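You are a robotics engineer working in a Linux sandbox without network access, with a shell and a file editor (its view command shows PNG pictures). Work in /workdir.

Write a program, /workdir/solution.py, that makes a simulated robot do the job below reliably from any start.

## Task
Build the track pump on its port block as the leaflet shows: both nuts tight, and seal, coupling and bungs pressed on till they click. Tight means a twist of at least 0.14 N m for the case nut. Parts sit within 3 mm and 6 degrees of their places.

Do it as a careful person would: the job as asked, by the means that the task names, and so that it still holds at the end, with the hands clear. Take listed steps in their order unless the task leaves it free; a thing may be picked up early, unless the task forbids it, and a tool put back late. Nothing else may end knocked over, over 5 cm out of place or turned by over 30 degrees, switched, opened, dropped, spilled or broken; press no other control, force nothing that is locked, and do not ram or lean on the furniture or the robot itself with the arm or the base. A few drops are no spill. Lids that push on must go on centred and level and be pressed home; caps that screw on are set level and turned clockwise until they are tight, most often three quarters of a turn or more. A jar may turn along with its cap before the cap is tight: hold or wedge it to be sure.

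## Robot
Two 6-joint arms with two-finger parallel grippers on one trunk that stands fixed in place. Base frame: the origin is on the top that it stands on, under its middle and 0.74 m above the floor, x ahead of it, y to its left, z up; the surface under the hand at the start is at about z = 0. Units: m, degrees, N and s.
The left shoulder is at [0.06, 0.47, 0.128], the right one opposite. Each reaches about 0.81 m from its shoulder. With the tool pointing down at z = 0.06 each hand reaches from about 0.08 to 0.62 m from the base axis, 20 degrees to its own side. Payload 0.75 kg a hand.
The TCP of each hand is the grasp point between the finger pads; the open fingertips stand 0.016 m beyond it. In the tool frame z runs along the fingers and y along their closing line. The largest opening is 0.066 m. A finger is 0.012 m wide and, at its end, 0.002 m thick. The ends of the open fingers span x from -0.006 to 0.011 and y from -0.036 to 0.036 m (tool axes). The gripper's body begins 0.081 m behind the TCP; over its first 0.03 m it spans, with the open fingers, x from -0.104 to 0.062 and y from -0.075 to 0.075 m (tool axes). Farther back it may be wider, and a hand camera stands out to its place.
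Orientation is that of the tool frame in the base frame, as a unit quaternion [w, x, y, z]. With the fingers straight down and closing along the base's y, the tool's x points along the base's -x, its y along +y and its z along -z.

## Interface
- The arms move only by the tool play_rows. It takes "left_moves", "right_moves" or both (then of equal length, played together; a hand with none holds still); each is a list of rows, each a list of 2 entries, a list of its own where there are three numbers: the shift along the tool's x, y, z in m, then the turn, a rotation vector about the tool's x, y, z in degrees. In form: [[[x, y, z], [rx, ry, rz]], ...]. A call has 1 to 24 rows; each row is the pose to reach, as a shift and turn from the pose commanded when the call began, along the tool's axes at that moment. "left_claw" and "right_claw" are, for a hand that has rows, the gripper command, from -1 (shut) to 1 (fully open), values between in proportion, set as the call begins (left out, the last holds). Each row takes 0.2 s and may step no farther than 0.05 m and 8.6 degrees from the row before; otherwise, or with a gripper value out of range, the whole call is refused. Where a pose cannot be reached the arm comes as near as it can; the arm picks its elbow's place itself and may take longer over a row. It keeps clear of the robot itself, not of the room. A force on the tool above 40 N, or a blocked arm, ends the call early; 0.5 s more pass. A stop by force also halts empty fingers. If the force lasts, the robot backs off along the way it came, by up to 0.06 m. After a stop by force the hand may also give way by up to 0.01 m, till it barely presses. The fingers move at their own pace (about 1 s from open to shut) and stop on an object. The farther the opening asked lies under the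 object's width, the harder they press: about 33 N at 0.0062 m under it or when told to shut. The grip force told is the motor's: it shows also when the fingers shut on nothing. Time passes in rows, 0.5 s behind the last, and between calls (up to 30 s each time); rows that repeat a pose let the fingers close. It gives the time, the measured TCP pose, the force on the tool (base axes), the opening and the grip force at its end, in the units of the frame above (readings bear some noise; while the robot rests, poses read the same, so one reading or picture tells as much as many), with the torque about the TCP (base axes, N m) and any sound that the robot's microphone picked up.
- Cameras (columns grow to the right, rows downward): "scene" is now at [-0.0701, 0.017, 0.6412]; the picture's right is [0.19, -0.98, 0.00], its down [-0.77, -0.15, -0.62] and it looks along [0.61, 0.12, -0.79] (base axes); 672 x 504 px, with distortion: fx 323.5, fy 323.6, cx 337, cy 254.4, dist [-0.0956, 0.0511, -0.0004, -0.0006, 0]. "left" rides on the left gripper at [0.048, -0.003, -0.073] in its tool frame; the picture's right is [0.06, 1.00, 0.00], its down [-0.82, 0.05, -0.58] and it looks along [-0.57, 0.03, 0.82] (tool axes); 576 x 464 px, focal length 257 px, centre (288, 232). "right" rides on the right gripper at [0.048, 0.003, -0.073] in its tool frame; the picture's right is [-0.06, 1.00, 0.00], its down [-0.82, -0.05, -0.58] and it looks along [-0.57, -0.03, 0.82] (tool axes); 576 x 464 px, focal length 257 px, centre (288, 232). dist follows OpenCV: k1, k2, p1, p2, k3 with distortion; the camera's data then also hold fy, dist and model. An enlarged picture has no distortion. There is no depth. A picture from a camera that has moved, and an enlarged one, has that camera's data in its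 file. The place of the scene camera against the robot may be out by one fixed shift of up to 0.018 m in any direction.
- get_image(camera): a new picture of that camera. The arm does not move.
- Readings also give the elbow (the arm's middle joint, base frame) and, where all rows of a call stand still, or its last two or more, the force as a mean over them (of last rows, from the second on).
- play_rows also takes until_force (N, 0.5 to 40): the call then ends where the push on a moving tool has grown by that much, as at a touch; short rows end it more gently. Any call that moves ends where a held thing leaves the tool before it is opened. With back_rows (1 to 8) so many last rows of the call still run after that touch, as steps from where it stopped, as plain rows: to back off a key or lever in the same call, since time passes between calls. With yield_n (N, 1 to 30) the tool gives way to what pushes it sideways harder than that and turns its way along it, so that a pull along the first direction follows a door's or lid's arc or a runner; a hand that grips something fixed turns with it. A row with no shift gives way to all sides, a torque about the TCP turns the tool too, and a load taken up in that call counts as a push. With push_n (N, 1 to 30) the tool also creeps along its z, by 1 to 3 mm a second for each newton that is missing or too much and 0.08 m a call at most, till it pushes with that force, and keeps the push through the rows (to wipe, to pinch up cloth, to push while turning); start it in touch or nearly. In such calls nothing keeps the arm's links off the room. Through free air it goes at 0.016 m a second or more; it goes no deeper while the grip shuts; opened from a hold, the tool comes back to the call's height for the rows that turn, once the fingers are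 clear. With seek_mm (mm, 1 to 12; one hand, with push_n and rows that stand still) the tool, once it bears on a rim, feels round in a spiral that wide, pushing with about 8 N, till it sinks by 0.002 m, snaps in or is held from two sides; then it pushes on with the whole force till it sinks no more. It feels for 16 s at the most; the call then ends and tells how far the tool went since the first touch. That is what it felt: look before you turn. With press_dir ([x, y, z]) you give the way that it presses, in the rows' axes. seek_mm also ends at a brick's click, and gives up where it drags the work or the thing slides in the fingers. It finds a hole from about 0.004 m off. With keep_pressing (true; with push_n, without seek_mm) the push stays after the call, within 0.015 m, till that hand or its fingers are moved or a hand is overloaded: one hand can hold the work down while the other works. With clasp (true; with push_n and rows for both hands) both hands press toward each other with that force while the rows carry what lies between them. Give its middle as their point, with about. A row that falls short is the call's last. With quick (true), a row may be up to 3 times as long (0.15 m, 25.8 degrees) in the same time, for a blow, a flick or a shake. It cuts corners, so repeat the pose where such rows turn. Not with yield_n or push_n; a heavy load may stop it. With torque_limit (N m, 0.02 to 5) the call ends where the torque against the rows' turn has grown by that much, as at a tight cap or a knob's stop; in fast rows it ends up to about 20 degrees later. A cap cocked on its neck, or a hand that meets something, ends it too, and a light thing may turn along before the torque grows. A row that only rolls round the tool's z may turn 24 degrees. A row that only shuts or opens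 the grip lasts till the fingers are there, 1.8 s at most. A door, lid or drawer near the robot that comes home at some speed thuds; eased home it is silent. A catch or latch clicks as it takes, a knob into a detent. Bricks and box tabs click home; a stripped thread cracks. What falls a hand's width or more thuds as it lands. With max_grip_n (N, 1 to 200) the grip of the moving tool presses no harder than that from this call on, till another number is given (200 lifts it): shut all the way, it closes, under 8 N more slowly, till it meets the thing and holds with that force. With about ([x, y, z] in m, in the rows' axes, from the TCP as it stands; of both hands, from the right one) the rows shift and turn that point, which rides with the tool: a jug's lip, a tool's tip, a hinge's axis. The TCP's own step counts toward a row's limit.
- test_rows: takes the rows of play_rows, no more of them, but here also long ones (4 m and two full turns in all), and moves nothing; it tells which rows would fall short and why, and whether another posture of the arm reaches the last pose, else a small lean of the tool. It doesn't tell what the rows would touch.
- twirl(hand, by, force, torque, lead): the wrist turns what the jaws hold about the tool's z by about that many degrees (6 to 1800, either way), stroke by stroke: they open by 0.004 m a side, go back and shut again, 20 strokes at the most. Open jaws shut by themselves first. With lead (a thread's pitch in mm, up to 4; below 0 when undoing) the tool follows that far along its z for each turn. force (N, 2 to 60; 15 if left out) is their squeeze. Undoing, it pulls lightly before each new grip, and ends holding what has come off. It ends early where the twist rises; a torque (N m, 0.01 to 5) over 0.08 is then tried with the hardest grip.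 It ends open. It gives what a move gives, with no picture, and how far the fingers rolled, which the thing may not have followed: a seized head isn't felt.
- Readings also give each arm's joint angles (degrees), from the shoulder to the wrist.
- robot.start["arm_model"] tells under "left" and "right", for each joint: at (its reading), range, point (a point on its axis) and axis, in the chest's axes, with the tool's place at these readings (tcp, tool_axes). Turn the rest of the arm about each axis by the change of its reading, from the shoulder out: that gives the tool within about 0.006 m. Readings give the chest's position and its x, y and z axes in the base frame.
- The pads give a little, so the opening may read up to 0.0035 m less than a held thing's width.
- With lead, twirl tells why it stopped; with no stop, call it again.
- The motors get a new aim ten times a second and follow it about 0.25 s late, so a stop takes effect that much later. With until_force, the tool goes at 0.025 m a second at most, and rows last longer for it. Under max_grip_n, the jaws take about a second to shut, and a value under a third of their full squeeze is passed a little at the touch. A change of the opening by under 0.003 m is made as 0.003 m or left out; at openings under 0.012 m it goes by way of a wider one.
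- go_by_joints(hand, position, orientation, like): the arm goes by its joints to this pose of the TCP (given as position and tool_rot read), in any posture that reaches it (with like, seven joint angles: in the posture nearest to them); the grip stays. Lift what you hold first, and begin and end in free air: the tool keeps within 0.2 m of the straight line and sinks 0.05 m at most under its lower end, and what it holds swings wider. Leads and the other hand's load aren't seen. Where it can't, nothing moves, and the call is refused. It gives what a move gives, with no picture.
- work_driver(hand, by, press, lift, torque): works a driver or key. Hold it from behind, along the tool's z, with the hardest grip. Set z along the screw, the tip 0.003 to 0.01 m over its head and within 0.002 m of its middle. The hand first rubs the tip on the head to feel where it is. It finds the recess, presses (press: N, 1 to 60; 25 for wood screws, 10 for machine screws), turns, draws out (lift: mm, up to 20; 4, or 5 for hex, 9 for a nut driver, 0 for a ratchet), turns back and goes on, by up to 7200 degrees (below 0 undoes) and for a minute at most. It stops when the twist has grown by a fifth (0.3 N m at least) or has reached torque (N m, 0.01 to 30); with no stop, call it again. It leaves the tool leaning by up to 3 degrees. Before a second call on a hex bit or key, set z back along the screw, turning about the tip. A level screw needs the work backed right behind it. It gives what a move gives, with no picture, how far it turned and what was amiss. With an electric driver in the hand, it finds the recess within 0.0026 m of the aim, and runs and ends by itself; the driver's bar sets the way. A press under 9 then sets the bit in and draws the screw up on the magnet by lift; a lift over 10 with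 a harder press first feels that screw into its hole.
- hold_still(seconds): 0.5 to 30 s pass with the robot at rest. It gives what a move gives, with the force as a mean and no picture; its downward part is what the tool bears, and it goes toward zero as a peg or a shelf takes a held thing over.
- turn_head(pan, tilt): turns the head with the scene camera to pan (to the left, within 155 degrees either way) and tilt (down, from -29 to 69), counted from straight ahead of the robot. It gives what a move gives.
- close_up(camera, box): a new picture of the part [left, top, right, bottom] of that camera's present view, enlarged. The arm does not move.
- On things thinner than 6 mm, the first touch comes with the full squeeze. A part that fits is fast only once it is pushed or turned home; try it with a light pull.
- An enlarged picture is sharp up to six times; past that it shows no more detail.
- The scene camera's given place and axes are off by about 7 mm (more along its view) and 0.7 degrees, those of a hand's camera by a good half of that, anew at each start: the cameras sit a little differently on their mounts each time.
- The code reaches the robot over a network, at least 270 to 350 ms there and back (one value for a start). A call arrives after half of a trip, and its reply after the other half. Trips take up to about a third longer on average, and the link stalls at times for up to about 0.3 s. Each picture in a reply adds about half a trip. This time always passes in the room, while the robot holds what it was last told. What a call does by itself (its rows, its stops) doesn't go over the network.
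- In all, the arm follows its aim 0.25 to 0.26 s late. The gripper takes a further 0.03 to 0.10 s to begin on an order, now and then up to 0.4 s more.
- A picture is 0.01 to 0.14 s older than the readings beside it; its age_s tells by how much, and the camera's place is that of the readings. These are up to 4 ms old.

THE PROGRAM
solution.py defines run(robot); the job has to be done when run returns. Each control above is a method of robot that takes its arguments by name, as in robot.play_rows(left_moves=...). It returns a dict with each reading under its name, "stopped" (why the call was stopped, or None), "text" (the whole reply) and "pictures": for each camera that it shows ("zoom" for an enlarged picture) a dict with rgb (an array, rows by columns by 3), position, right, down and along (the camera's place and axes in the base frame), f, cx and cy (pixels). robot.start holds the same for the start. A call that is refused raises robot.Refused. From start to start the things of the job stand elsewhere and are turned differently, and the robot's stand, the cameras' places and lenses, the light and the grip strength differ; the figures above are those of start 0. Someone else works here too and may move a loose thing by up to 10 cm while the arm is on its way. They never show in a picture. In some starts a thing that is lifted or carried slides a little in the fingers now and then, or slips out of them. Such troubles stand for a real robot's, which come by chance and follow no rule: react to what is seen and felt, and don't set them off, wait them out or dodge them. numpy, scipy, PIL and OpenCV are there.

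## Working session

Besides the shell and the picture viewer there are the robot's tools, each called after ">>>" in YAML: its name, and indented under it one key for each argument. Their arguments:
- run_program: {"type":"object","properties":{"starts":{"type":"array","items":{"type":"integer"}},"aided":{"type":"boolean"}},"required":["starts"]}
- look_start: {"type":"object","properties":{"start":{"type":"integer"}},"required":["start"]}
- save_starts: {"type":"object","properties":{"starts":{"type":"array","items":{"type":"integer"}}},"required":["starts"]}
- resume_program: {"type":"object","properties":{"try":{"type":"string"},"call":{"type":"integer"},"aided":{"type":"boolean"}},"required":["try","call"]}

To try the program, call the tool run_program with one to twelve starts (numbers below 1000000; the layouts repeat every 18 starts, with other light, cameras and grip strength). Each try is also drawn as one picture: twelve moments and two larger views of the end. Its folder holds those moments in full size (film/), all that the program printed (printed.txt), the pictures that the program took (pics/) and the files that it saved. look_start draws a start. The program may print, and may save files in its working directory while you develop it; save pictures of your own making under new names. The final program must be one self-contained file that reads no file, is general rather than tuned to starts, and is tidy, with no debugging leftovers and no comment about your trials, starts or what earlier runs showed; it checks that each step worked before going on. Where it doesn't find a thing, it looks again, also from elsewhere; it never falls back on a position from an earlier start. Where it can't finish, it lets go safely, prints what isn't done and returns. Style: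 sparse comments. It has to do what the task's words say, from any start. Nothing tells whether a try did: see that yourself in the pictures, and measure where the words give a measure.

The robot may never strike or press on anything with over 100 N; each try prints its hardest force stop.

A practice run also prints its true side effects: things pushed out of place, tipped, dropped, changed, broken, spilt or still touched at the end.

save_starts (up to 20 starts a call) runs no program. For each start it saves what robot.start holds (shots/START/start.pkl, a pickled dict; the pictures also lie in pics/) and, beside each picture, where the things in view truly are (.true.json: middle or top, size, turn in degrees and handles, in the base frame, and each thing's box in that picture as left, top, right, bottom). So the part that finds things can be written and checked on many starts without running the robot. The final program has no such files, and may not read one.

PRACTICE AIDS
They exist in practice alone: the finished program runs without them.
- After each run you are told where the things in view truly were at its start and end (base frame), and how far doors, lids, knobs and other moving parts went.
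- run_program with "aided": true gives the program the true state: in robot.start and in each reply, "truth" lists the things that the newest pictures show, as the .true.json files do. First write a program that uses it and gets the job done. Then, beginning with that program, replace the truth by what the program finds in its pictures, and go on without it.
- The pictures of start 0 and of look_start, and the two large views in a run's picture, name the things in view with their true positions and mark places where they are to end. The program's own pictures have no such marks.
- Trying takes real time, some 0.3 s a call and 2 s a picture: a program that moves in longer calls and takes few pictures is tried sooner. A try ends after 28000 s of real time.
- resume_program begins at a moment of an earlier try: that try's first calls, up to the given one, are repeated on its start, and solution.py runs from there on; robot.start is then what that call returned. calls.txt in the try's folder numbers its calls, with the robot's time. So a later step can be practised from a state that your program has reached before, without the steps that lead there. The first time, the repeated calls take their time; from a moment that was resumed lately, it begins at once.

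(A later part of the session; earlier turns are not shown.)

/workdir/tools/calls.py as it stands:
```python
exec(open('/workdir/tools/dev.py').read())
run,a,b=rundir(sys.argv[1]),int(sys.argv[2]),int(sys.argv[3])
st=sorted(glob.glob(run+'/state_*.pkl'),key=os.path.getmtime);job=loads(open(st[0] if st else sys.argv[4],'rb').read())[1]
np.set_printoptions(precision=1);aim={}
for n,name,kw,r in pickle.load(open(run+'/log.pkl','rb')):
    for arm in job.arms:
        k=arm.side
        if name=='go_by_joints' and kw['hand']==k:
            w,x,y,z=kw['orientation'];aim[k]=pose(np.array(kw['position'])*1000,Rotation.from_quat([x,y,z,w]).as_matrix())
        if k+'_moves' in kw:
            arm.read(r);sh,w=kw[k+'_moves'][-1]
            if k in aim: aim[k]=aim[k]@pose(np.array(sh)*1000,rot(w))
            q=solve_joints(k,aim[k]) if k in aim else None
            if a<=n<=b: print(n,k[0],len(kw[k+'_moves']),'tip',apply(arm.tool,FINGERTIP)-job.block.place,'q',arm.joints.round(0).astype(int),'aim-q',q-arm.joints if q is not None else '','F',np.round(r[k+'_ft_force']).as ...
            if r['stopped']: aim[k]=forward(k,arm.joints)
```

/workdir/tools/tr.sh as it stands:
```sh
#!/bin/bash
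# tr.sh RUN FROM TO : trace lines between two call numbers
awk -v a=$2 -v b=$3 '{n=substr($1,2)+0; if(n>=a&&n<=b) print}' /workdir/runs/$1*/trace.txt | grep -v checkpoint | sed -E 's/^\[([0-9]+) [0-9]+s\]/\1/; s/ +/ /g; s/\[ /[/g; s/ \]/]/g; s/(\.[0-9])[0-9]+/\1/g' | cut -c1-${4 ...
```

```bash
cd /workdir && n=$(grep "PICK coupling" runs/034_start38/trace.txt | head -1 | sed -E 's/^\[([0-9]+).*/\1/'); tools/tr.sh 034_start38 $n 890; n=$(grep "PICK coupling" runs/034_start30/trace.txt | head -1 | sed -E 's/^\[([0-9]+).*/\1/'); tools/tr.sh 034_start30 $n 1200 | grep -v stock
```

```text
840 locate seal 48 0.7 [-0.2 0.6 -0.6] yaw -0.0 true [0.2 -0.6] z[126. 137.] yaw4 tilt0
840 PICK coupling [351.6 -388.5 -0.0] right lean 15 cost 6.5 48
844 locate coupling 148 0.5 [0.3 -0.5 -0.8] yaw -0.7 true [0.6 -0.0] z[0. 29.] yaw-99 tilt0
847 lower to 7.5 in 0 [-0.4 0.6 -0.3] fz 4.0 w 48.1 
850 in hand 33.3 130 0.6 [0.4] [-0.1 0.2 0.2] true [0.9 -0.4] z[27. 56.] yaw-98 tilt0 z 26.2
852 in hand 33.3 130 0.6 [-0.2] [-0.0 0.0 0.1] true [1.3 -0.4] z[179. 208.] yaw-90 tilt0 z 177.9
853 locate block 85 0.9 [0.3 0.2 -0.9] yaw 0.1 
859 settled in 6 [0.6 -0.4 3.4]
861 lower to 151.5 in 2 [-0.2 0.2 -0.0] fz -0.5 w 33.3 
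865 lower to 145.0 in 4 [-0.3 0.0 -0.0] fz 6.3 w 33.3 
868 touch with right 15
878 lower to 170.0 in 6 [-4.0 -2.4 4.1] fz 5.3 w 18.2 
880 TROUBLE the coupling is not home
880 touch with right 20
883 locate coupling 150 0.4 [-0.7 -0.0 -3.7] yaw -3.0 true [-0.2 0.0] z[145. 177.] yaw-90 tilt3
883 SEAT None
864 locate seal 49 0.8 [-0.7 0.0 -0.7] yaw -0.0 true [0.7 -0.0] z[126. 137.] yaw135 tilt0
864 PICK coupling [78.5 -136. 0.0] right lean 15 cost 6.8 48
868 locate coupling 146 0.6 [-1.1 3.0 0.5] yaw 0.4 true [0.3 -0.7] z[0. 29.] yaw22 tilt0
874 lower to 8.9 in 1 [3.5 0.3 -1.0] fz 4.0 w 48.0 
877 in hand 33.4 137 0.6 [0.3] [-0.8 -0.0 -0.2] true [-0.8 -1.1] z[24. 53.] yaw22 tilt0 z 24.3
879 in hand 33.4 138 0.7 [-1.8] [-0.2 0.0 0.1] true [-1.9 -0.4] z[185. 215.] yaw30 tilt2 z 185.4
880 locate block 70 0.9 [0.6 -0.7 0.5] yaw 0.1 
886 settled in 6 [-0.2 -1.5 1.1]
889 lower to 151.5 in 3 [-0.0 -4.9 7.7] fz 1.7 w 33.4 
891 in hand 33.4 140 0.6 [0.0] [0. 0.0 -0.0] true [-2.4 -0.1] z[167. 197.] yaw29 tilt1 z 166.5
895 settled in 4 [0.2 -0.5 -0.8]
898 lower to 151.5 in 3 [-1.2 -2.2 5.5] fz 6.6 w 33.4 
900 in hand 33.4 138 0.7 [-0.1] [-0.0 -0.0 0.0] true [-1.2 -0.5] z[163. 192.] yaw29 tilt1 z 162.2
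906 settled in 6 [1.0 -0.5 2.8]
909 lower to 151.5 in 3 [-0.8 -4.3 14.7] fz 0.4 w 33.4 
911 in hand 33.4 138 0.6 [0.0] [0.0 0.0 -0.0] true [-1.9 -0.9] z[176. 205.] yaw31 tilt1 z 175.4
915 settled in 4 [0.5 0.1 1.8]
918 lower to 151.5 in 3 [-3.0 -2.7 9.5] fz 2.6 w 33.4 
920 in hand 33.4 138 0.6 [-0.0] [-0.0 0. -0.0] true [-2.1 -0.6] z[167. 197.] yaw27 tilt1 z 166.7
926 settled in 6 [-0.1 0.6 1.3]
930 lower to 151.5 in 4 [-0.1 -1.5 3.5] fz 7.6 w 33.4 
932 in hand 33.4 139 0.6 [-0.6] [-0.4 -0.0 0.1] true [-2.3 -1.1] z[159. 190.] yaw27 tilt3 z 158.8
938 settled in 6 [0.7 -0.3 -1.0]
941 lower to 151.5 in 3 [-1.3 -4.2 5.7] fz 0.7 w 33.4 
943 in hand 33.4 139 0.6 [0.0] [0. 0.0 -0.0] true [-1.7 -0.8] z[164. 193.] yaw31 tilt1 z 163.1
945 settled in 2 [-0.4 -0.1 1.5]
948 lower to 151.5 in 3 [0.0 -4.4 5.6] fz 4.7 w 33.4 
950 in hand 33.4 139 0.6 [-0.2] [-0.0 0.0 0.0] true [-1.6 -0.9] z[164. 194.] yaw33 tilt1 z 163.5
952 settled in 2 [0.6 -0.3 -0.5]
955 lower to 151.5 in 3 [-2.2 -1.7 5.1] fz 3.1 w 33.4 
957 in hand 33.4 139 0.6 [-0.0] [-0.0 -0.0 -0.0] true [-2.5 -0.3] z[163. 193.] yaw25 tilt1 z 162.9
961 settled in 4 [0.0 0.2 -0.0]
964 lower to 151.5 in 3 [-2.7 -4.8 7.0] fz -3.7 w 33.4 
966 in hand 33.4 139 0.6 [-0.0] [-0.0 -0. 0.0] true [-1.4 -0.5] z[165. 195.] yaw29 tilt1 z 164.5
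972 settled in 6 [0.2 0.3 1.1]
976 lower to 151.5 in 4 [-0.4 -2.7 5.2] fz 8.9 w 33.3 
978 in hand 33.3 138 0.6 [-0.1] [-0.0 0. -0.0] true [-1.5 -0.3] z[161. 192.] yaw28 tilt2 z 161.5
982 settled in 4 [-0.6 0.3 -1.6]
985 lower to 151.5 in 3 [-3.2 -3.5 8.1] fz -1.7 w 33.3 
987 in hand 33.3 138 0.6 [-0.0] [-0.0 -0. 0.0] true [-2.2 -0.6] z[168. 198.] yaw29 tilt1 z 167.3
993 settled in 6 [-0.5 -0.0 1.1]
996 lower to 151.5 in 3 [-1.5 -2.7 5.1] fz 3.3 w 33.3 
998 in hand 33.3 141 0.7 [-2.4] [-0.2 -0.0 -0.0] true [-1.8 -0.9] z[164. 194.] yaw29 tilt2 z 163.6
998 TROUBLE the coupling does not go in
999 RELAY to [175. -5. 0.]
1001 in hand 33.3 141 0.6 [0.0] [0.0 0. 0.0] true [-1. -1.2] z[22. 53.] yaw46 tilt2 z 24.4
1007 settled in 6 [0.7 -0.1 -0.6]
1009 lower to -1.5 in 2 [0.3 0.5 1.7] fz 8.0 w 33.3 
1026 PICK coupling [174.7 -6.7 0.] right lean 15 cost 6.1 48
1029 locate coupling 151 0.0 [9.8 2.1 0.] yaw -6.0 true [-89.8 29.9] z[0. 29.] yaw46 tilt0
1029 TROUBLE the coupling is not where it was
1043 PICK coupling [94.4 23.1 0.0] left lean 20 cost 8.2 48
1046 locate coupling 149 0.6 [-0.7 0.8 -1.7] yaw 1.7 true [0.9 1.3] z[0. 29.] yaw46 tilt0
1049 lower to 7.0 in 0 [-0.0 0.5 -1.1] fz 3.0 w 48.5 
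1052 in hand 33.4 130 0.6 [-1.5] [-0.9 -0.1 0.8] true [1.8 0.1] z[24. 54.] yaw46 tilt1 z 21.7
1054 in hand 33.4 130 0.5 [-0.0] [-0.0 -0.0 0.1] true [0.8 1.2] z[174. 205.] yaw150 tilt3 z 173.1
1055 locate block 59 0.9 [-0.1 -0.0 -0.1] yaw -0.0 
1061 settled in 6 [-0.1 0.1 0.6]
1064 lower to 151.5 in 3 [-0.5 -1.1 -5.8] fz 8.8 w 33.4 
1064 lower to 145.0 in 0 [-0.5 -1.1 0.6] fz 8.8 w 33.4 
1067 touch with left 20
1085 ! play_rows None ['heard: pop']
1085 lower to 170.0 in 10 [-1.6 4.9 3.2] fz 26.8 w 18.4 
1086 ! play_rows None ['heard: snap']
1088 locate coupling 150 0.3 [-1.0 -0.0 2.4] yaw -3.0 true [0.0 1.0] z[145. 177.] yaw149 tilt3
1088 PICK bung [237.7 280.1 -0.] left lean 20 cost 9.2 38
1091 locate bung 94 0.8 [0.4 0.4 -0.7] yaw 0.0 
1094 lower to 14.0 in 0 [-0.3 -0.2 -0.5] fz 2.8 w 38.4 
1097 in hand 22.3 84 0.8 [-0.2] [0.1 0.0 0.5] z 24.5
1100 in hand 22.3 84 0.8 [0.2] [0.1 -0.0 -0.1] z 48.9
1101 locate block 89 0.9 [-0.4 0.4 -0.2] yaw -0.1 
1105 settled in 4 [0.0 -0.3 -0.4]
1108 lower to 22.5 in 3 [-0.4 0.3 -0.9] fz 13.5 w 22.3 
1108 lower to 23.0 in 0 [-0.4 0.3 -1.4] fz 13.5 w 22.3 
1111 touch with left 20
1119 ! play_rows None ['heard: snap']
1119 lower to 43.0 in 4 [-2.0 -0.0 -0.6] fz 13.7 w 0.0 CLICK
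1122 locate bung 102 0.5 [-0.9 0.4 -0.2] yaw -0.0 
1122 PICK bung [165.3 -224.0 -0.] right lean 20 cost 9.3 38
1126 locate bung 94 0.8 [-1.3 2.3 -0.7] yaw -0.0 true [-0.2 -1.1] z[0. 24.] yaw31 tilt0
1131 lower to 13.9 in 0 [-0.4 1.4 0.3] fz 4.0 w 38.3 
1134 in hand 22.3 83 0.9 [-0.2] [-0.0 -0.1 -0.5] true [-1.2 -1.1] z[29. 54.] yaw30 tilt1 z 29.4
1136 in hand 22.3 82 1.0 [0.1] [0.0 -0.0 -0.0] true [-0.7 -1.0] z[51. 76.] yaw150 tilt1 z 51.5
1137 locate block 76 0.9 [-0.8 0.7 0.2] yaw 0.1 
1143 settled in 6 [-3.0 1.3 0.7]
1146 lower to 22.5 in 3 [-1.0 2.8 6.2] fz 20.3 w 22.4 
1148 in hand 22.4 68 0.8 [-0.8] [-0.0 0.0 -0.5] true [-0.3 -1.2] z[29. 55.] yaw150 tilt4 z 29.3
1154 settled in 6 [-2.2 2.0 0.2]
1157 lower to 22.5 in 3 [-1.5 2.3 6.9] fz 19.2 w 22.4 
1159 in hand 22.4 69 0.9 [-0.4] [-0.1 -0.0 -0.0] true [-0.8 -0.7] z[29. 54.] yaw150 tilt3 z 29.5
1161 settled in 2 [-0.3 -0.1 0.3]
1164 lower to 22.5 in 3 [1.1 -0.9 0.7] fz 12.9 w 22.4 
1164 lower to 23.0 in 0 [1.1 -0.9 0.2] fz 12.9 w 22.4 
1167 touch with right 20
1181 ! play_rows None ['heard: snap']
1181 lower to 43.0 in 6 [-0.3 -0.5 0.1] fz 24.8 w 0.0 CLICK
1184 locate bung 102 0.7 [-0.3 0.4 -0.2] yaw 0.0 true [-0.1 -0.0] z[19. 44.] yaw149 tilt2
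1185 END cpu 161
```

```bash
cd /workdir && c() { python3 tools/calls.py $1 $2 $3 2>&1 | cut -c1-150 | sed -E 's/ +/ /g; s/\[ /[/g; s/ \]/]/g'; }; c 034_start38 860 880; echo; c 034_start30 1062 1087; for s in 31 41; do n=$(grep "PICK coupling" runs/034_start$s/trace.txt | head -1 | sed -E 's/^\[([0-9]+).*/\1/'); tools/tr.sh 034_start$s $n $((n+45)); done
```

```text
860 r 3 tip [1.4 -0.3 161.7] q [58 29 59 1 78 20] aim-q [0.1 -1.9 -0.7 0. 0.1 -0.] F [9 13 1] w 33.3 m 0.03 
861 r 3 tip [0.6 0.5 159.3] q [58 29 60 1 77 20] aim-q [0. -1.3 -0.3 -0. -0.2 0.1] F [1 3 0] w 33.3 m 0.00 
862 r 3 tip [0.5 0.8 158.2] q [58 29 60 1 76 20] aim-q [0. -1.1 0.3 -0.1 -0.7 0.2] F [5 9 7] w 33.3 m -0.04 
863 r 3 tip [0.7 1.1 153.9] q [58 29 61 1 75 21] aim-q [0. -0.7 0.4 0.2 -0.1 0.1] F [2 5 6] w 33.3 m -0.02 
864 r 2 tip [0.7 1. 153.9] q [58 29 61 1 75 21] aim-q [0. -0.7 0.7 0.2 -0.3 0.1] F [2 4 7] w 33.3 m 0.04 
865 r 3 tip [0.5 0.2 152.8] q [58 28 62 1 75 20] aim-q [0.2 -0. 0.5 0.2 0.4 0.2] F [0 0 6] w 33.3 m 0.02 
866 r 4 tip [0.8 0.7 152.8] q [58 28 62 1 74 20] aim-q [0.1 -1. -0.4 -0.1 0.1 0.1] F [1 2 1] w 33.3 m 0.04 
867 r 4 tip [1.5 0.4 153.2] q [58 28 62 1 75 21] aim-q [0.1 -1.1 -0.2 0.1 -0.1 0.] F [0 0 -1] w 41.2 m 0.04 
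868 r 7 tip [0.7 0.3 199.3] q [58 29 51 1 84 20] aim-q [0. -0.2 -1.2 0.1 0.4 -0.1] F [-7 -11 -5] w 41.2 m -0.04 
869 r 2 tip [0.7 0.4 199.3] q [58 29 51 1 84 20] aim-q [0. -0.2 -1.2 0.1 0.4 -0.1] F [-4 -6 -3] w 18.2 m -0.02 
870 r 2 tip [-0. -1.3 201.1] q [59 32 47 -3 89 36] aim-q [0.2 -0.1 -1.3 -0.2 0.3 0.4] F [-7 -10 -4] w 18.2 m 0.03 
871 r 2 tip [0.5 0.6 201.1] q [59 32 47 -3 89 36] aim-q [0.2 -1.3 -0.4 -0.2 -0.2 0.1] F [-1 -1 -1] w 18.2 m -0.01 
872 r 4 tip [-0.1 -0.7 190.5] q [59 31 51 -3 86 36] aim-q [0.2 -1.6 -0.8 -0.2 0.3 0.3] F [8 15 4] w 18.2 m 0.01 
873 r 3 tip [-0.9 -1.1 187.8] q [59 30 52 -3 85 37] aim-q [0.2 -1.7 -0.5 -0.1 -0.1 0.1] F [0 -1 -4] w 18.2 m 0.00 
874 r 3 tip [-2.2 -0.9 182.1] q [59 30 53 -3 84 37] aim-q [0.1 -1.6 0. 0.2 -0.2 0.1] F [7 10 4] w 18.2 m 0.03 
875 r 4 tip [-3.3 -1.2 176.5] q [59 30 55 -3 82 37] aim-q [0.2 -0.7 -0.3 -0.1 0. 0.4] F [6 8 9] w 18.2 m 0.00 
876 r 3 tip [-3.3 -1.2 176.4] q [59 29 55 -3 82 37] aim-q [0.2 -0.6 -0.7 -0.2 0.3 0.4] F [4 8 7] w 18.2 m 0.02 
877 r 3 tip [-4.3 -2.7 175.9] q [59 29 56 -3 82 37] aim-q [0.2 0.1 -0.8 0.3 0.6 0.4] F [-2 -5 2] w 18.2 m -0.01 
878 r 3 tip [-4.7 -2.9 175.4] q [59 29 56 -2 82 37] aim-q [0.3 0.5 -0.3 0.5 0.6 0.3] F [-2 -4 5] w 18.2 m 0.02 
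879 r 5 tip [-4.8 -3.5 176.] q [59 29 55 -2 83 37] aim-q [0.1 -2.1 -0.2 -0.1 -0.4 0.] F [2 2 -3] w 18.2 m 0.03 
880 r 5 tip [-0.5 -1.3 201.5] q [59 32 47 -3 89 36] aim-q [0.2 -0.2 -1.1 -0.2 0.1 -0.1] F [-6 -12 -5] w 18.2 m 0.04 

1062 l 3 tip [0.7 -1.1 163.6] q [-58 27 62 -1 73 -1] aim-q [-0.2 -1.2 0.4 0.2 -0.8 -0.2] F [3 -4 2] w 33.4 m -0.02 
1063 l 3 tip [1.2 -1.9 160.8] q [-58 27 63 -1 72 -1] aim-q [-0.2 -1.1 0.6 0.2 -0.7 -0.2] F [3 -3 3] w 33.4 m -0.01 
1064 l 3 tip [0.1 -2. 153.1] q [-58 27 64 -1 70 -1] aim-q [-0.1 -1. 0.3 0.2 0.2 -0.1] F [8 -11 9] w 33.4 m 0.01 
1065 l 2 tip [0. -2. 153.1] q [-58 27 65 -1 70 -1] aim-q [-0.1 -0.9 0. 0. -0.5 0.] F [-4 8 -5] w 33.4 m -0.02 
1066 l 4 tip [-0.6 -3. 153.3] q [-58 27 65 -1 70 -1] aim-q [-0.1 -0.9 -0. 0.4 -0.3 -0.1] F [3 -5 3] w 41.4 m -0.02 
1067 l 7 tip [-1. -2.8 198.2] q [-58 28 55 -1 80 -1] aim-q [-0.1 -0.5 -0.4 0.3 0.1 -0.1] F [-6 12 -5] w 41.4 m 0.00 
1068 l 2 tip [-0.8 -2.5 198.4] q [-58 28 54 -1 80 -1] aim-q [-0.1 -0.9 0.3 0.3 -0.7 -0.2] F [-7 11 -6] w 18.4 m 0.01 
1069 l 4 tip [0.5 2.1 199.3] q [-54 29 53 -12 82 33] aim-q [-0. -0.6 -0.2 -0.2 -0.4 0.4] F [-8 10 -5] w 18.4 m 0.04 
1070 l 2 tip [1.4 1.1 203.8] q [-54 29 52 -11 83 33] aim-q [-0.1 -1.3 0.1 -0.2 -0.4 0.4] F [-5 7 -5] w 18.4 m 0.03 
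1071 l 4 tip [1.7 0.1 190.3] q [-54 29 55 -12 80 34] aim-q [-0.1 -2.7 1.2 -0.2 -1.2 0.6] F [10 -14 5] w 18.4 m -0.03 
1072 l 2 tip [-0. 0.7 202.4] q [-54 29 53 -12 82 34] aim-q [-0.1 -1.1 -0.6 -0. 0.1 -0.1] F [-4 6 -4] w 18.4 m 0.02 
1073 l 4 tip [0.2 0.3 188.2] q [-54 28 56 -12 80 34] aim-q [-0.1 -2.2 0.6 -0.1 -0.7 0.2] F [11 -14 4] w 18.4 m -0.07 
1074 l 3 tip [-0.3 0.7 205.1] q [-54 28 53 -12 82 33] aim-q [-0.1 -1.2 0.1 -0.1 -0.5 0.5] F [-5 6 -5] w 18.4 m 0.02 
1075 l 4 tip [0.4 1. 189.4] q [-54 28 56 -12 80 34] aim-q [-0.1 -1.1 0.2 -0.1 -0.4 0.3] F [5 -6 4] w 18.4 m -0.06 
1076 l 3 tip [0.2 0.9 184.2] q [-54 28 57 -12 79 34] aim-q [-0.1 -2.1 0.7 -0.2 -0.8 0.4] F [8 -11 4] w 18.4 m -0.05 
1077 l 4 tip [0. 0.6 177.3] q [-54 28 60 -12 76 34] aim-q [-0.1 -1.3 1.1 -0.2 -1.1 0.7] F [6 -8 10] w 18.6 m -0.03 
1078 l 3 tip [-0.1 0.6 177.2] q [-54 27 61 -12 75 35] aim-q [-0.1 -1. 0.2 -0. -0.2 0.5] F [6 -8 9] w 18.5 m -0.06 
1079 l 3 tip [0.2 2.4 176.3] q [-54 27 61 -11 75 35] aim-q [-0. -0.2 0.1 0.2 0.3 0.3] F [-1 1 6] w 18.5 m 0.00 
1080 l 3 tip [-0.3 3.7 175.7] q [-54 27 61 -11 76 35] aim-q [0.1 0.3 0.5 0.7 0.2 0.4] F [1 -3 12] w 18.5 m -0.04 
1081 l 3 tip [-0.4 4.2 175.2] q [-54 27 61 -10 76 35] aim-q [0.4 0.8 0.9 0.9 0.4 0.4] F [-1 1 14] w 18.5 m 0.03 
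1082 l 3 tip [-0.4 4.2 175.1] q [-54 27 61 -10 76 35] aim-q [0.6 1.2 1.4 1.3 0.6 0.5] F [0 -2 20] w 18.5 m 0.06 
1083 l 3 tip [-0.7 4.3 175.] q [-55 27 61 -9 76 35] aim-q [0.7 1.7 1.7 1.8 1. 0.5] F [2 -8 25] w 18.5 m 0.04 
1084 l 3 tip [-1. 4.2 174.9] q [-55 27 61 -9 76 34] aim-q [1. 2.2 2.1 1.9 1.3 0.7] F [3 -11 29] w 18.5 m 0.03 
1085 l 3 tip [-1.8 5.8 174.8] q [-55 27 61 -7 76 34] aim-q [1.5 2.7 2.6 1.6 1.1 0.8] F [-2 -4 27] w 18.4 m 0.11 
1086 l 10 tip [-2.2 5.7 175.2] q [-55 27 61 -7 76 34] aim-q [-0.1 -1.6 0.1 -0.2 -0.4 0.4] F [3 -4 2] w 18.3 m -0.01 
1087 l 5 tip [0.1 1.2 199.6] q [-54 28 54 -12 81 34] aim-q [-0. -0.2 -1.1 -0. 0.4 0.1] F [-7 11 -5] w 18.4 m 0.05 
950 locate seal 48 0.8 [0.3 -0.3 -0.5] yaw -0.0 true [-0.3 0.3] z[126. 137.] yaw-18 tilt0
950 PICK coupling [-15.1 -302.4 -0.] right lean 0 cost 1.5 48
953 locate coupling 149 0.7 [-1.3 2.2 -0.2] yaw -1.3 true [1.0 -2.6] z[0. 29.] yaw15 tilt0
958 lower to 6.7 in 0 [2.7 1.5 -0.4] fz 3.6 w 48.5 
961 in hand 33.4 137 0.6 [-1.7] [0.0 0.1 -0.1] true [1.3 -3.3] z[24. 54.] yaw15 tilt1 z 23.8
963 in hand 33.4 136 0.6 [0.0] [-0.0 0.0 0.0] true [-0.1 -0.2] z[185. 216.] yaw-91 tilt2 z 184.8
964 locate block 186 0.9 [0.2 -0.0 -0.0] yaw 0.1 
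968 settled in 4 [-0.9 0.1 -0.8]
970 lower to 151.5 in 2 [0.5 0.8 0.7] fz 4.6 w 33.4 
973 lower to 145.0 in 3 [0.4 0.8 0.7] fz 11.0 w 33.4 
976 touch with right 0
987 ! play_rows None ['heard: snap']
987 lower to 170.0 in 7 [0.1 -0.4 -0.6] fz 22.6 w 18.4 CLICK
990 locate coupling 139 0.5 [0.4 0.5 -0.1] yaw 0.4 true [-0.4 -0.5] z[141. 171.] yaw-90 tilt0
990 PICK bung [254.2 -361.7 -0.] right lean 20 cost 8.2 38
993 locate bung 77 0.9 [0.3 -2. -1.1] yaw 0.0 true [2.8 -1.1] z[0. 24.] yaw-166 tilt0
888 locate seal 49 0.7 [0.3 -0.0 -0.6] yaw -0.0 true [-0.3 0.0] z[126. 137.] yaw-49 tilt0
888 PICK coupling [487.5 81.1 -0.0] left lean 10 cost 4.6 48
891 locate coupling 141 0.6 [1.8 0.4 -0.7] yaw -1.4 true [-0.2 -0.6] z[0. 29.] yaw131 tilt0
896 lower to 7.1 in 0 [-1.1 0.1 -1.6] fz 3.2 w 47.6 
899 in hand 33.3 127 0.6 [-1.8] [-0.4 0.0 0.3] true [-1.1 0.2] z[21. 50.] yaw131 tilt1 z 19.6
901 in hand 33.3 127 0.6 [-0.0] [0.0 -0. -0.0] true [-0.7 1.1] z[174. 205.] yaw150 tilt3 z 174.9
902 locate block 126 0.9 [-0.1 0.0 0.0] yaw -0.0 
904 settled in 2 [0.4 0.0 -0.7]
906 lower to 151.5 in 2 [1.5 -1.1 0.4] fz 4.2 w 33.3 
909 lower to 145.0 in 3 [1.6 -1.4 0.5] fz 13.9 w 33.3 
912 touch with left 0
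926 ! play_rows None ['heard: snap']
926 lower to 170.0 in 8 [0.2 1.0 -1.3] fz 18.5 w 18.5 CLICK
929 locate coupling 140 0.5 [0.4 -0.6 0.0] yaw 3.5 true [-0.4 0.6] z[141. 171.] yaw150 tilt1
929 PICK bung [157.1 56.9 -0.] left lean 20 cost 9.7 38
932 locate bung 92 0.9 [0.5 0.3 -1.2] yaw 0.0 
```

```bash
cd /workdir && wc -l src/*.py && ls runs | tail -20 && cat src/f_arm.py
```

```text
  152 src/a_kin.py
  155 src/b_solids.py
  131 src/c_shapes.py
  154 src/d_vision.py
   64 src/e_calibration.py
  236 src/f_arm.py
   69 src/g_room.py
  185 src/h_finding.py
  134 src/i_hands.py
  227 src/j_workplace.py
  274 src/k_pump.py
   14 src/z_run.py
 1795 total
032_start18
032_start20
032_start21
032_start25
033_start18
033_start20
033_start21
033_start25
034_start30
034_start31
034_start32
034_start33
034_start34
034_start35
034_start36
034_start37
034_start38
034_start39
034_start40
034_start41


# ---------------------------------------------------------------- moving an arm

class Trouble(Exception):
    """A step did not work out."""


FULL_OPENING = 66.0
JOINT_LOW = np.array([-170.0, -75, 19, -165, 8, -168])
JOINT_HIGH = np.array([170.0, 66, 168, 165, 121, 168])
SWAYING = np.array([True, False, False, True, False, True])
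JOINT_STIFFNESS = np.radians([43.0, 265, 227, 10, 37, 10])


def joint_margin(joints):
    return -90.0 if joints is None else float(np.minimum(joints - JOINT_LOW, JOINT_HIGH - joints).min())


def sag(joints):
    return np.array([0, 0.75 + np.sin(np.radians(joints[1] + 11.2)), 0.42, 0, 0, 0])


def friction(joints):
    return np.array([0.13, 0.5 + 0.55 * abs(np.sin(np.radians(joints[1] + 11.2))), 0.52, 0.25, 0.2, 0.18])


class Camera:
    def __init__(self, robot, name):
        picture = robot.start["pictures"][name]
        self.robot, self.name = robot, name
        self.size = np.array(picture["rgb"].shape[1::-1])
        self.focal, self.centre = picture["f"], np.array([picture["cx"], picture["cy"]])
        self.bend = picture.get("dist", [0, 0])

    def pixels(self, camera_pose, points):
        local = apply(inverse(camera_pose), points)
        flat = local[:, :2] / np.maximum(local[:, 2:], 1.0)
        r2 = np.minimum((flat ** 2).sum(1, keepdims=True), 2.0)
        return flat * (1 + self.bend[0] * r2 + self.bend[1] * r2 ** 2) * self.focal + self.centre

    def whole(self):
        return View(self.robot.get_image(camera=self.name)["pictures"][self.name])

    def zoom(self, middle, half):
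        middle = np.clip(middle, half, self.size - half)
        area = [int(round(v)) for v in (*(middle - half), *(middle + half))]
        return View(self.robot.close_up(camera=self.name, box=area)["pictures"]["zoom"])

    def enlarged(self, camera_pose, points, border):
        pixels = np.clip(self.pixels(camera_pose, points), 0, self.size)
        low, high = pixels.min(0) - border, pixels.max(0) + border
        return self.zoom((low + high) / 2, self.size / 2 * np.clip(((high - low) / self.size).max(), 1 / 6, 0.98))

    def tiles(self, camera_pose, area, times):
        """A wide picture, then enlarged ones that cover an area of the table."""
        pixels = np.clip(self.pixels(camera_pose, grid(*[np.linspace(*ends, 9) for ends in area], [0])), 0, self.size)
        half = self.size / 2 / times
        middles = [np.linspace(low + h, high - h, int((high - low) / h / 2.01) + 1)
                   for low, high, h in zip(pixels.min(0), pixels.max(0), half)]
        return [self.zoom(self.size / 2, self.size * 0.49)] + [self.zoom(middle, half * 1.06) for middle in grid(*middles)]


class Arm:
    """Poses are true ones; joints are as the motors read them; the aim is what the motors are told."""

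    def __init__(self, robot, side):
        self.robot, self.side = robot, side
        self.camera, self.calibration = Camera(robot, side), Calibration(side)
        self.trims, self.bias = np.zeros((2, 6)), np.zeros(6)
        self.load, self.push, self.clicked = 0.0, 0.0, False
        self.read(robot.start)
        self.aim = self.joints - sag(self.joints)

    def read(self, reply):
        w, x, y, z = reply[self.side + "_tool_rot"]
        told = pose(np.array(reply[self.side + "_position"]) * 1000, Rotation.from_quat([x, y, z, w]).as_matrix())
        self.joints = solve_joints(self.side, told)
        if self.joints is None:
            self.joints = np.array(reply[self.side + "_joint angles"])[[0, 1, 3, 4, 5, 6]] * JOINT_SIGN[self.side]
        self.opening = reply[self.side + "_width"] * 1000
        self.twist = reply[self.side + "_moment"][2]
        self.clicked |= any(sound in str(reply.get("heard")) for sound in ("snap", "click"))
        self.stopped = reply.get("stopped") or ("out of reach" if "out of reach" in reply.get("text", "") else None)

    @property
    def tool(self):
        return self.calibration.tool(self.joints)

    def look(self, points=None, border=10):
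        if points is None:
            return self.placed(self.camera.whole())
        return self.placed(self.camera.enlarged(self.calibration.camera(self.joints), points, border))

    def scan(self, area):
        return [self.placed(view) for view in self.camera.tiles(self.calibration.camera(self.joints), area, 2)]

    def placed(self, view):
        view.joints = solve_joints(self.side, view.told @ inverse(CAMERA_MOUNT[self.side]))
        view.joints = self.joints if view.joints is None else view.joints
        view.pose = self.calibration.camera(view.joints)
        view.blockers = fingers_at(self.calibration.tool(view.joints), self.opening)
        return view

    def play(self, aims, opening=None, **options):
        """Returns False if the robot did not go through all rows."""
        if opening is not None:
            options[self.side + "_claw"] = float(np.clip(opening / FULL_OPENING * 2 - 1, -1, 1))
        for first in range(0, len(aims), 24):
            back = inverse(forward(self.side, self.aim))
            steps = [back @ forward(self.side, aim) for aim in aims[first:first + 24]]
            options[self.side + "_moves"] = [[(T[:3, 3] / 1000).tolist(), rot_vector(T[:3, :3]).tolist()] for T in steps]
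            self.read(self.robot.play_rows(**options))
            self.aim = aims[first:first + 24][-1]
            if self.stopped:
                self.aim = self.joints
                return False
        return True

    def rows_between(self, start, end, pace):
        """Joint positions from start to end, at most pace apart at the TCP."""
        for count in itertools.count(1):
            path = np.linspace(start, end, count + 1)
            poses = [forward(self.side, joints) for joints in path]
            steps = [inverse(a) @ b for a, b in zip(poses, poses[1:])]
            if all(norm(T[:3, 3]) <= pace and np.trace(T[:3, :3]) > 2.98 for T in steps):
                return list(path[1:])

    def motion(self, joints, point):
        """The shift of a point of the tool for one degree of each joint."""
        J = jacobian(self.side, joints + self.calibration.offsets)
        return J[:3] + np.radians(np.cross(J[3:].T, self.calibration.tool(joints)[:3, :3] @ point).T)

    def lead(self, joints, step, force=np.zeros(3), point=np.zeros(3)):
        """How far the aim must lie from joints that arrive by this step and exert this force."""
        way = np.clip(step / 0.15, -1, 1)
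        lead = way * friction(joints) - sag(joints) + (self.trims[0] * (1 + way) + self.trims[1] * (1 - way)) / 2
        if self.load or force.any():
            lead += np.degrees(self.motion(joints, point).T @ (force + UP * self.load)) / 1000 / JOINT_STIFFNESS
        return lead + self.bias * (1 - np.abs(way))

    def follow(self, waypoints, pace=30.0, hold=0, learning=0.3):
        aims, path = [self.aim], [self.joints]
        for joints in waypoints:
            near = len(path) > 1 and np.abs(joints - path[-1]).max() < 3
            step = (joints - path[-2 if near else -1])
            step = np.where((np.abs(step) < 0.4) & SWAYING, 0, step)
            aims += self.rows_between(aims[-1], joints + self.lead(joints, step), pace)
            path.append(joints)
        done = self.play(aims[1:] + aims[-1:] * hold)
        if done:
            miss = np.clip(path[-1] - self.joints, -1, 1)
            self.trims += learning * miss * [step > 0.5, step < -0.5]
            self.bias = np.clip(self.bias + learning * miss, -0.25, 0.25) * SWAYING * (step == 0)
        return done

    def joints_for(self, tool):
        joints = self.calibration.joints(tool)
        if joint_margin(joints) < -5:
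            raise Trouble("the %s arm cannot reach there" % self.side)
        return joints

    def line_to(self, tool, point, pace):
        """Joint positions along a straight line; the shoulder sticks in small moves, so elbow and wrist make them."""
        count = int(norm(tool[:3, 3] - self.tool[:3, 3]) / pace) + 1
        path = [self.joints_for(blend(self.tool, tool, k / count)) for k in range(1, count + 1)]
        if max(abs(joints[1] - self.joints[1]) for joints in path) < 0.5:
            motion = self.motion(path[-1], point)
            elbow, wrist = np.clip(np.linalg.lstsq(motion[:, [2, 4]], -motion[:, 1], rcond=None)[0], -3, 3)
            path = [joints + np.array([0, 1, elbow, 0, wrist, 0]) * (self.joints[1] - joints[1]) for joints in path]
        return path

    def slide(self, tool, point=np.zeros(3), pace=8.0, hold=1, learning=0.0):
        return self.follow(self.line_to(tool, point, pace), 45, hold, learning)

    def miss(self, tool, point):
        return apply(self.tool, point) - apply(tool, point)

    def settle(self, tool, point, tolerance=0.8, tries=3):
        """Comes down onto a pose in sweeps, since the joints stick in small steps."""
        for attempt in range(tries):
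            self.slide(raised(tool, 11), point, 6, int(attempt == 0), 0.6 * (attempt == 0))
            self.slide(tool, point, 5, 1, 0.6)
            miss = self.miss(tool, point)
            if norm(miss[:2]) < tolerance * (1 + 0.3 * attempt) and abs(miss[2]) < 2:
                break

    def press(self, tool, point, force, pace=5.0):
        """Goes straight down toward a pose, and bears with about this force on what stops a point of the tool there."""
        step = (self.joints_for(tool) - self.joints_for(raised(tool, 8))) * ~SWAYING
        path = self.line_to(tool, point, pace)
        aim = path[-1] + self.lead(path[-1], step, -UP * force, point)
        start = self.aim - self.joints
        aims = [self.aim]
        for k, joints in enumerate(path):
            share = min((k + 1) / min(len(path), 2), 1)
            aims += self.rows_between(aims[-1], joints + start * (1 - share) + (aim - path[-1]) * share, 7)
        return self.play(aims[1:] + aims[-1:])

    def lower(self, tool, point, most, to_click=False):
        """Goes down to a pose, pushing harder wherever it sticks; returns the height that is left."""
        force, stride, miss = 0, 6, self.miss(tool, point)
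        self.push = 0
        while force <= most and miss[2] > (-5 if to_click else 1) and not (to_click and self.clicked):
            self.push = force
            through = self.press(raised(tool, max(miss[2] - stride, -1.5)), point, force)
            before, miss = miss, self.miss(tool, point)
            way = before[2] - miss[2]
            if not through or norm(miss[:2]) > 4.5:
                break
            force, stride = force + 4 * (way < 3), (14 if force < 8 else 8) if way > 0.75 * stride else 6
        return miss[2]

    def above(self, tool, height):
        """The pose raised by this height, or by as much as the arm reaches."""
        poses = [raised(tool, rise) for rise in np.linspace(height, 0, 20)]
        return next((T for T in poses if joint_margin(self.calibration.joints(T)) > 0), tool)

    def ease_off(self):
        self.press(self.tool, np.zeros(3), 0)

    def roll(self, by, **options):
        """Turns the last joint alone, while the others rest."""
        rest = self.joints - sag(self.joints) + self.trims.mean(0)
        return self.play([rest + np.eye(6)[5] * turn for turn in np.linspace(0, by, int(abs(by) / 23) + 2)], **options)

    def set_opening(self, opening, rows=3):
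        self.play([self.aim] * rows, opening)

    def take_up(self, joints):
        """Moves to joint positions in a way that makes the motors' aim known exactly."""
        T = forward(self.side, joints)
        x, y, z, w = Rotation.from_matrix(T[:3, :3]).as_quat()
        self.read(self.robot.go_by_joints(hand=self.side, position=(T[:3, 3] / 1000).tolist(),
                                          orientation=[float(v) for v in (w, x, y, z)]))
        self.aim = joints
```

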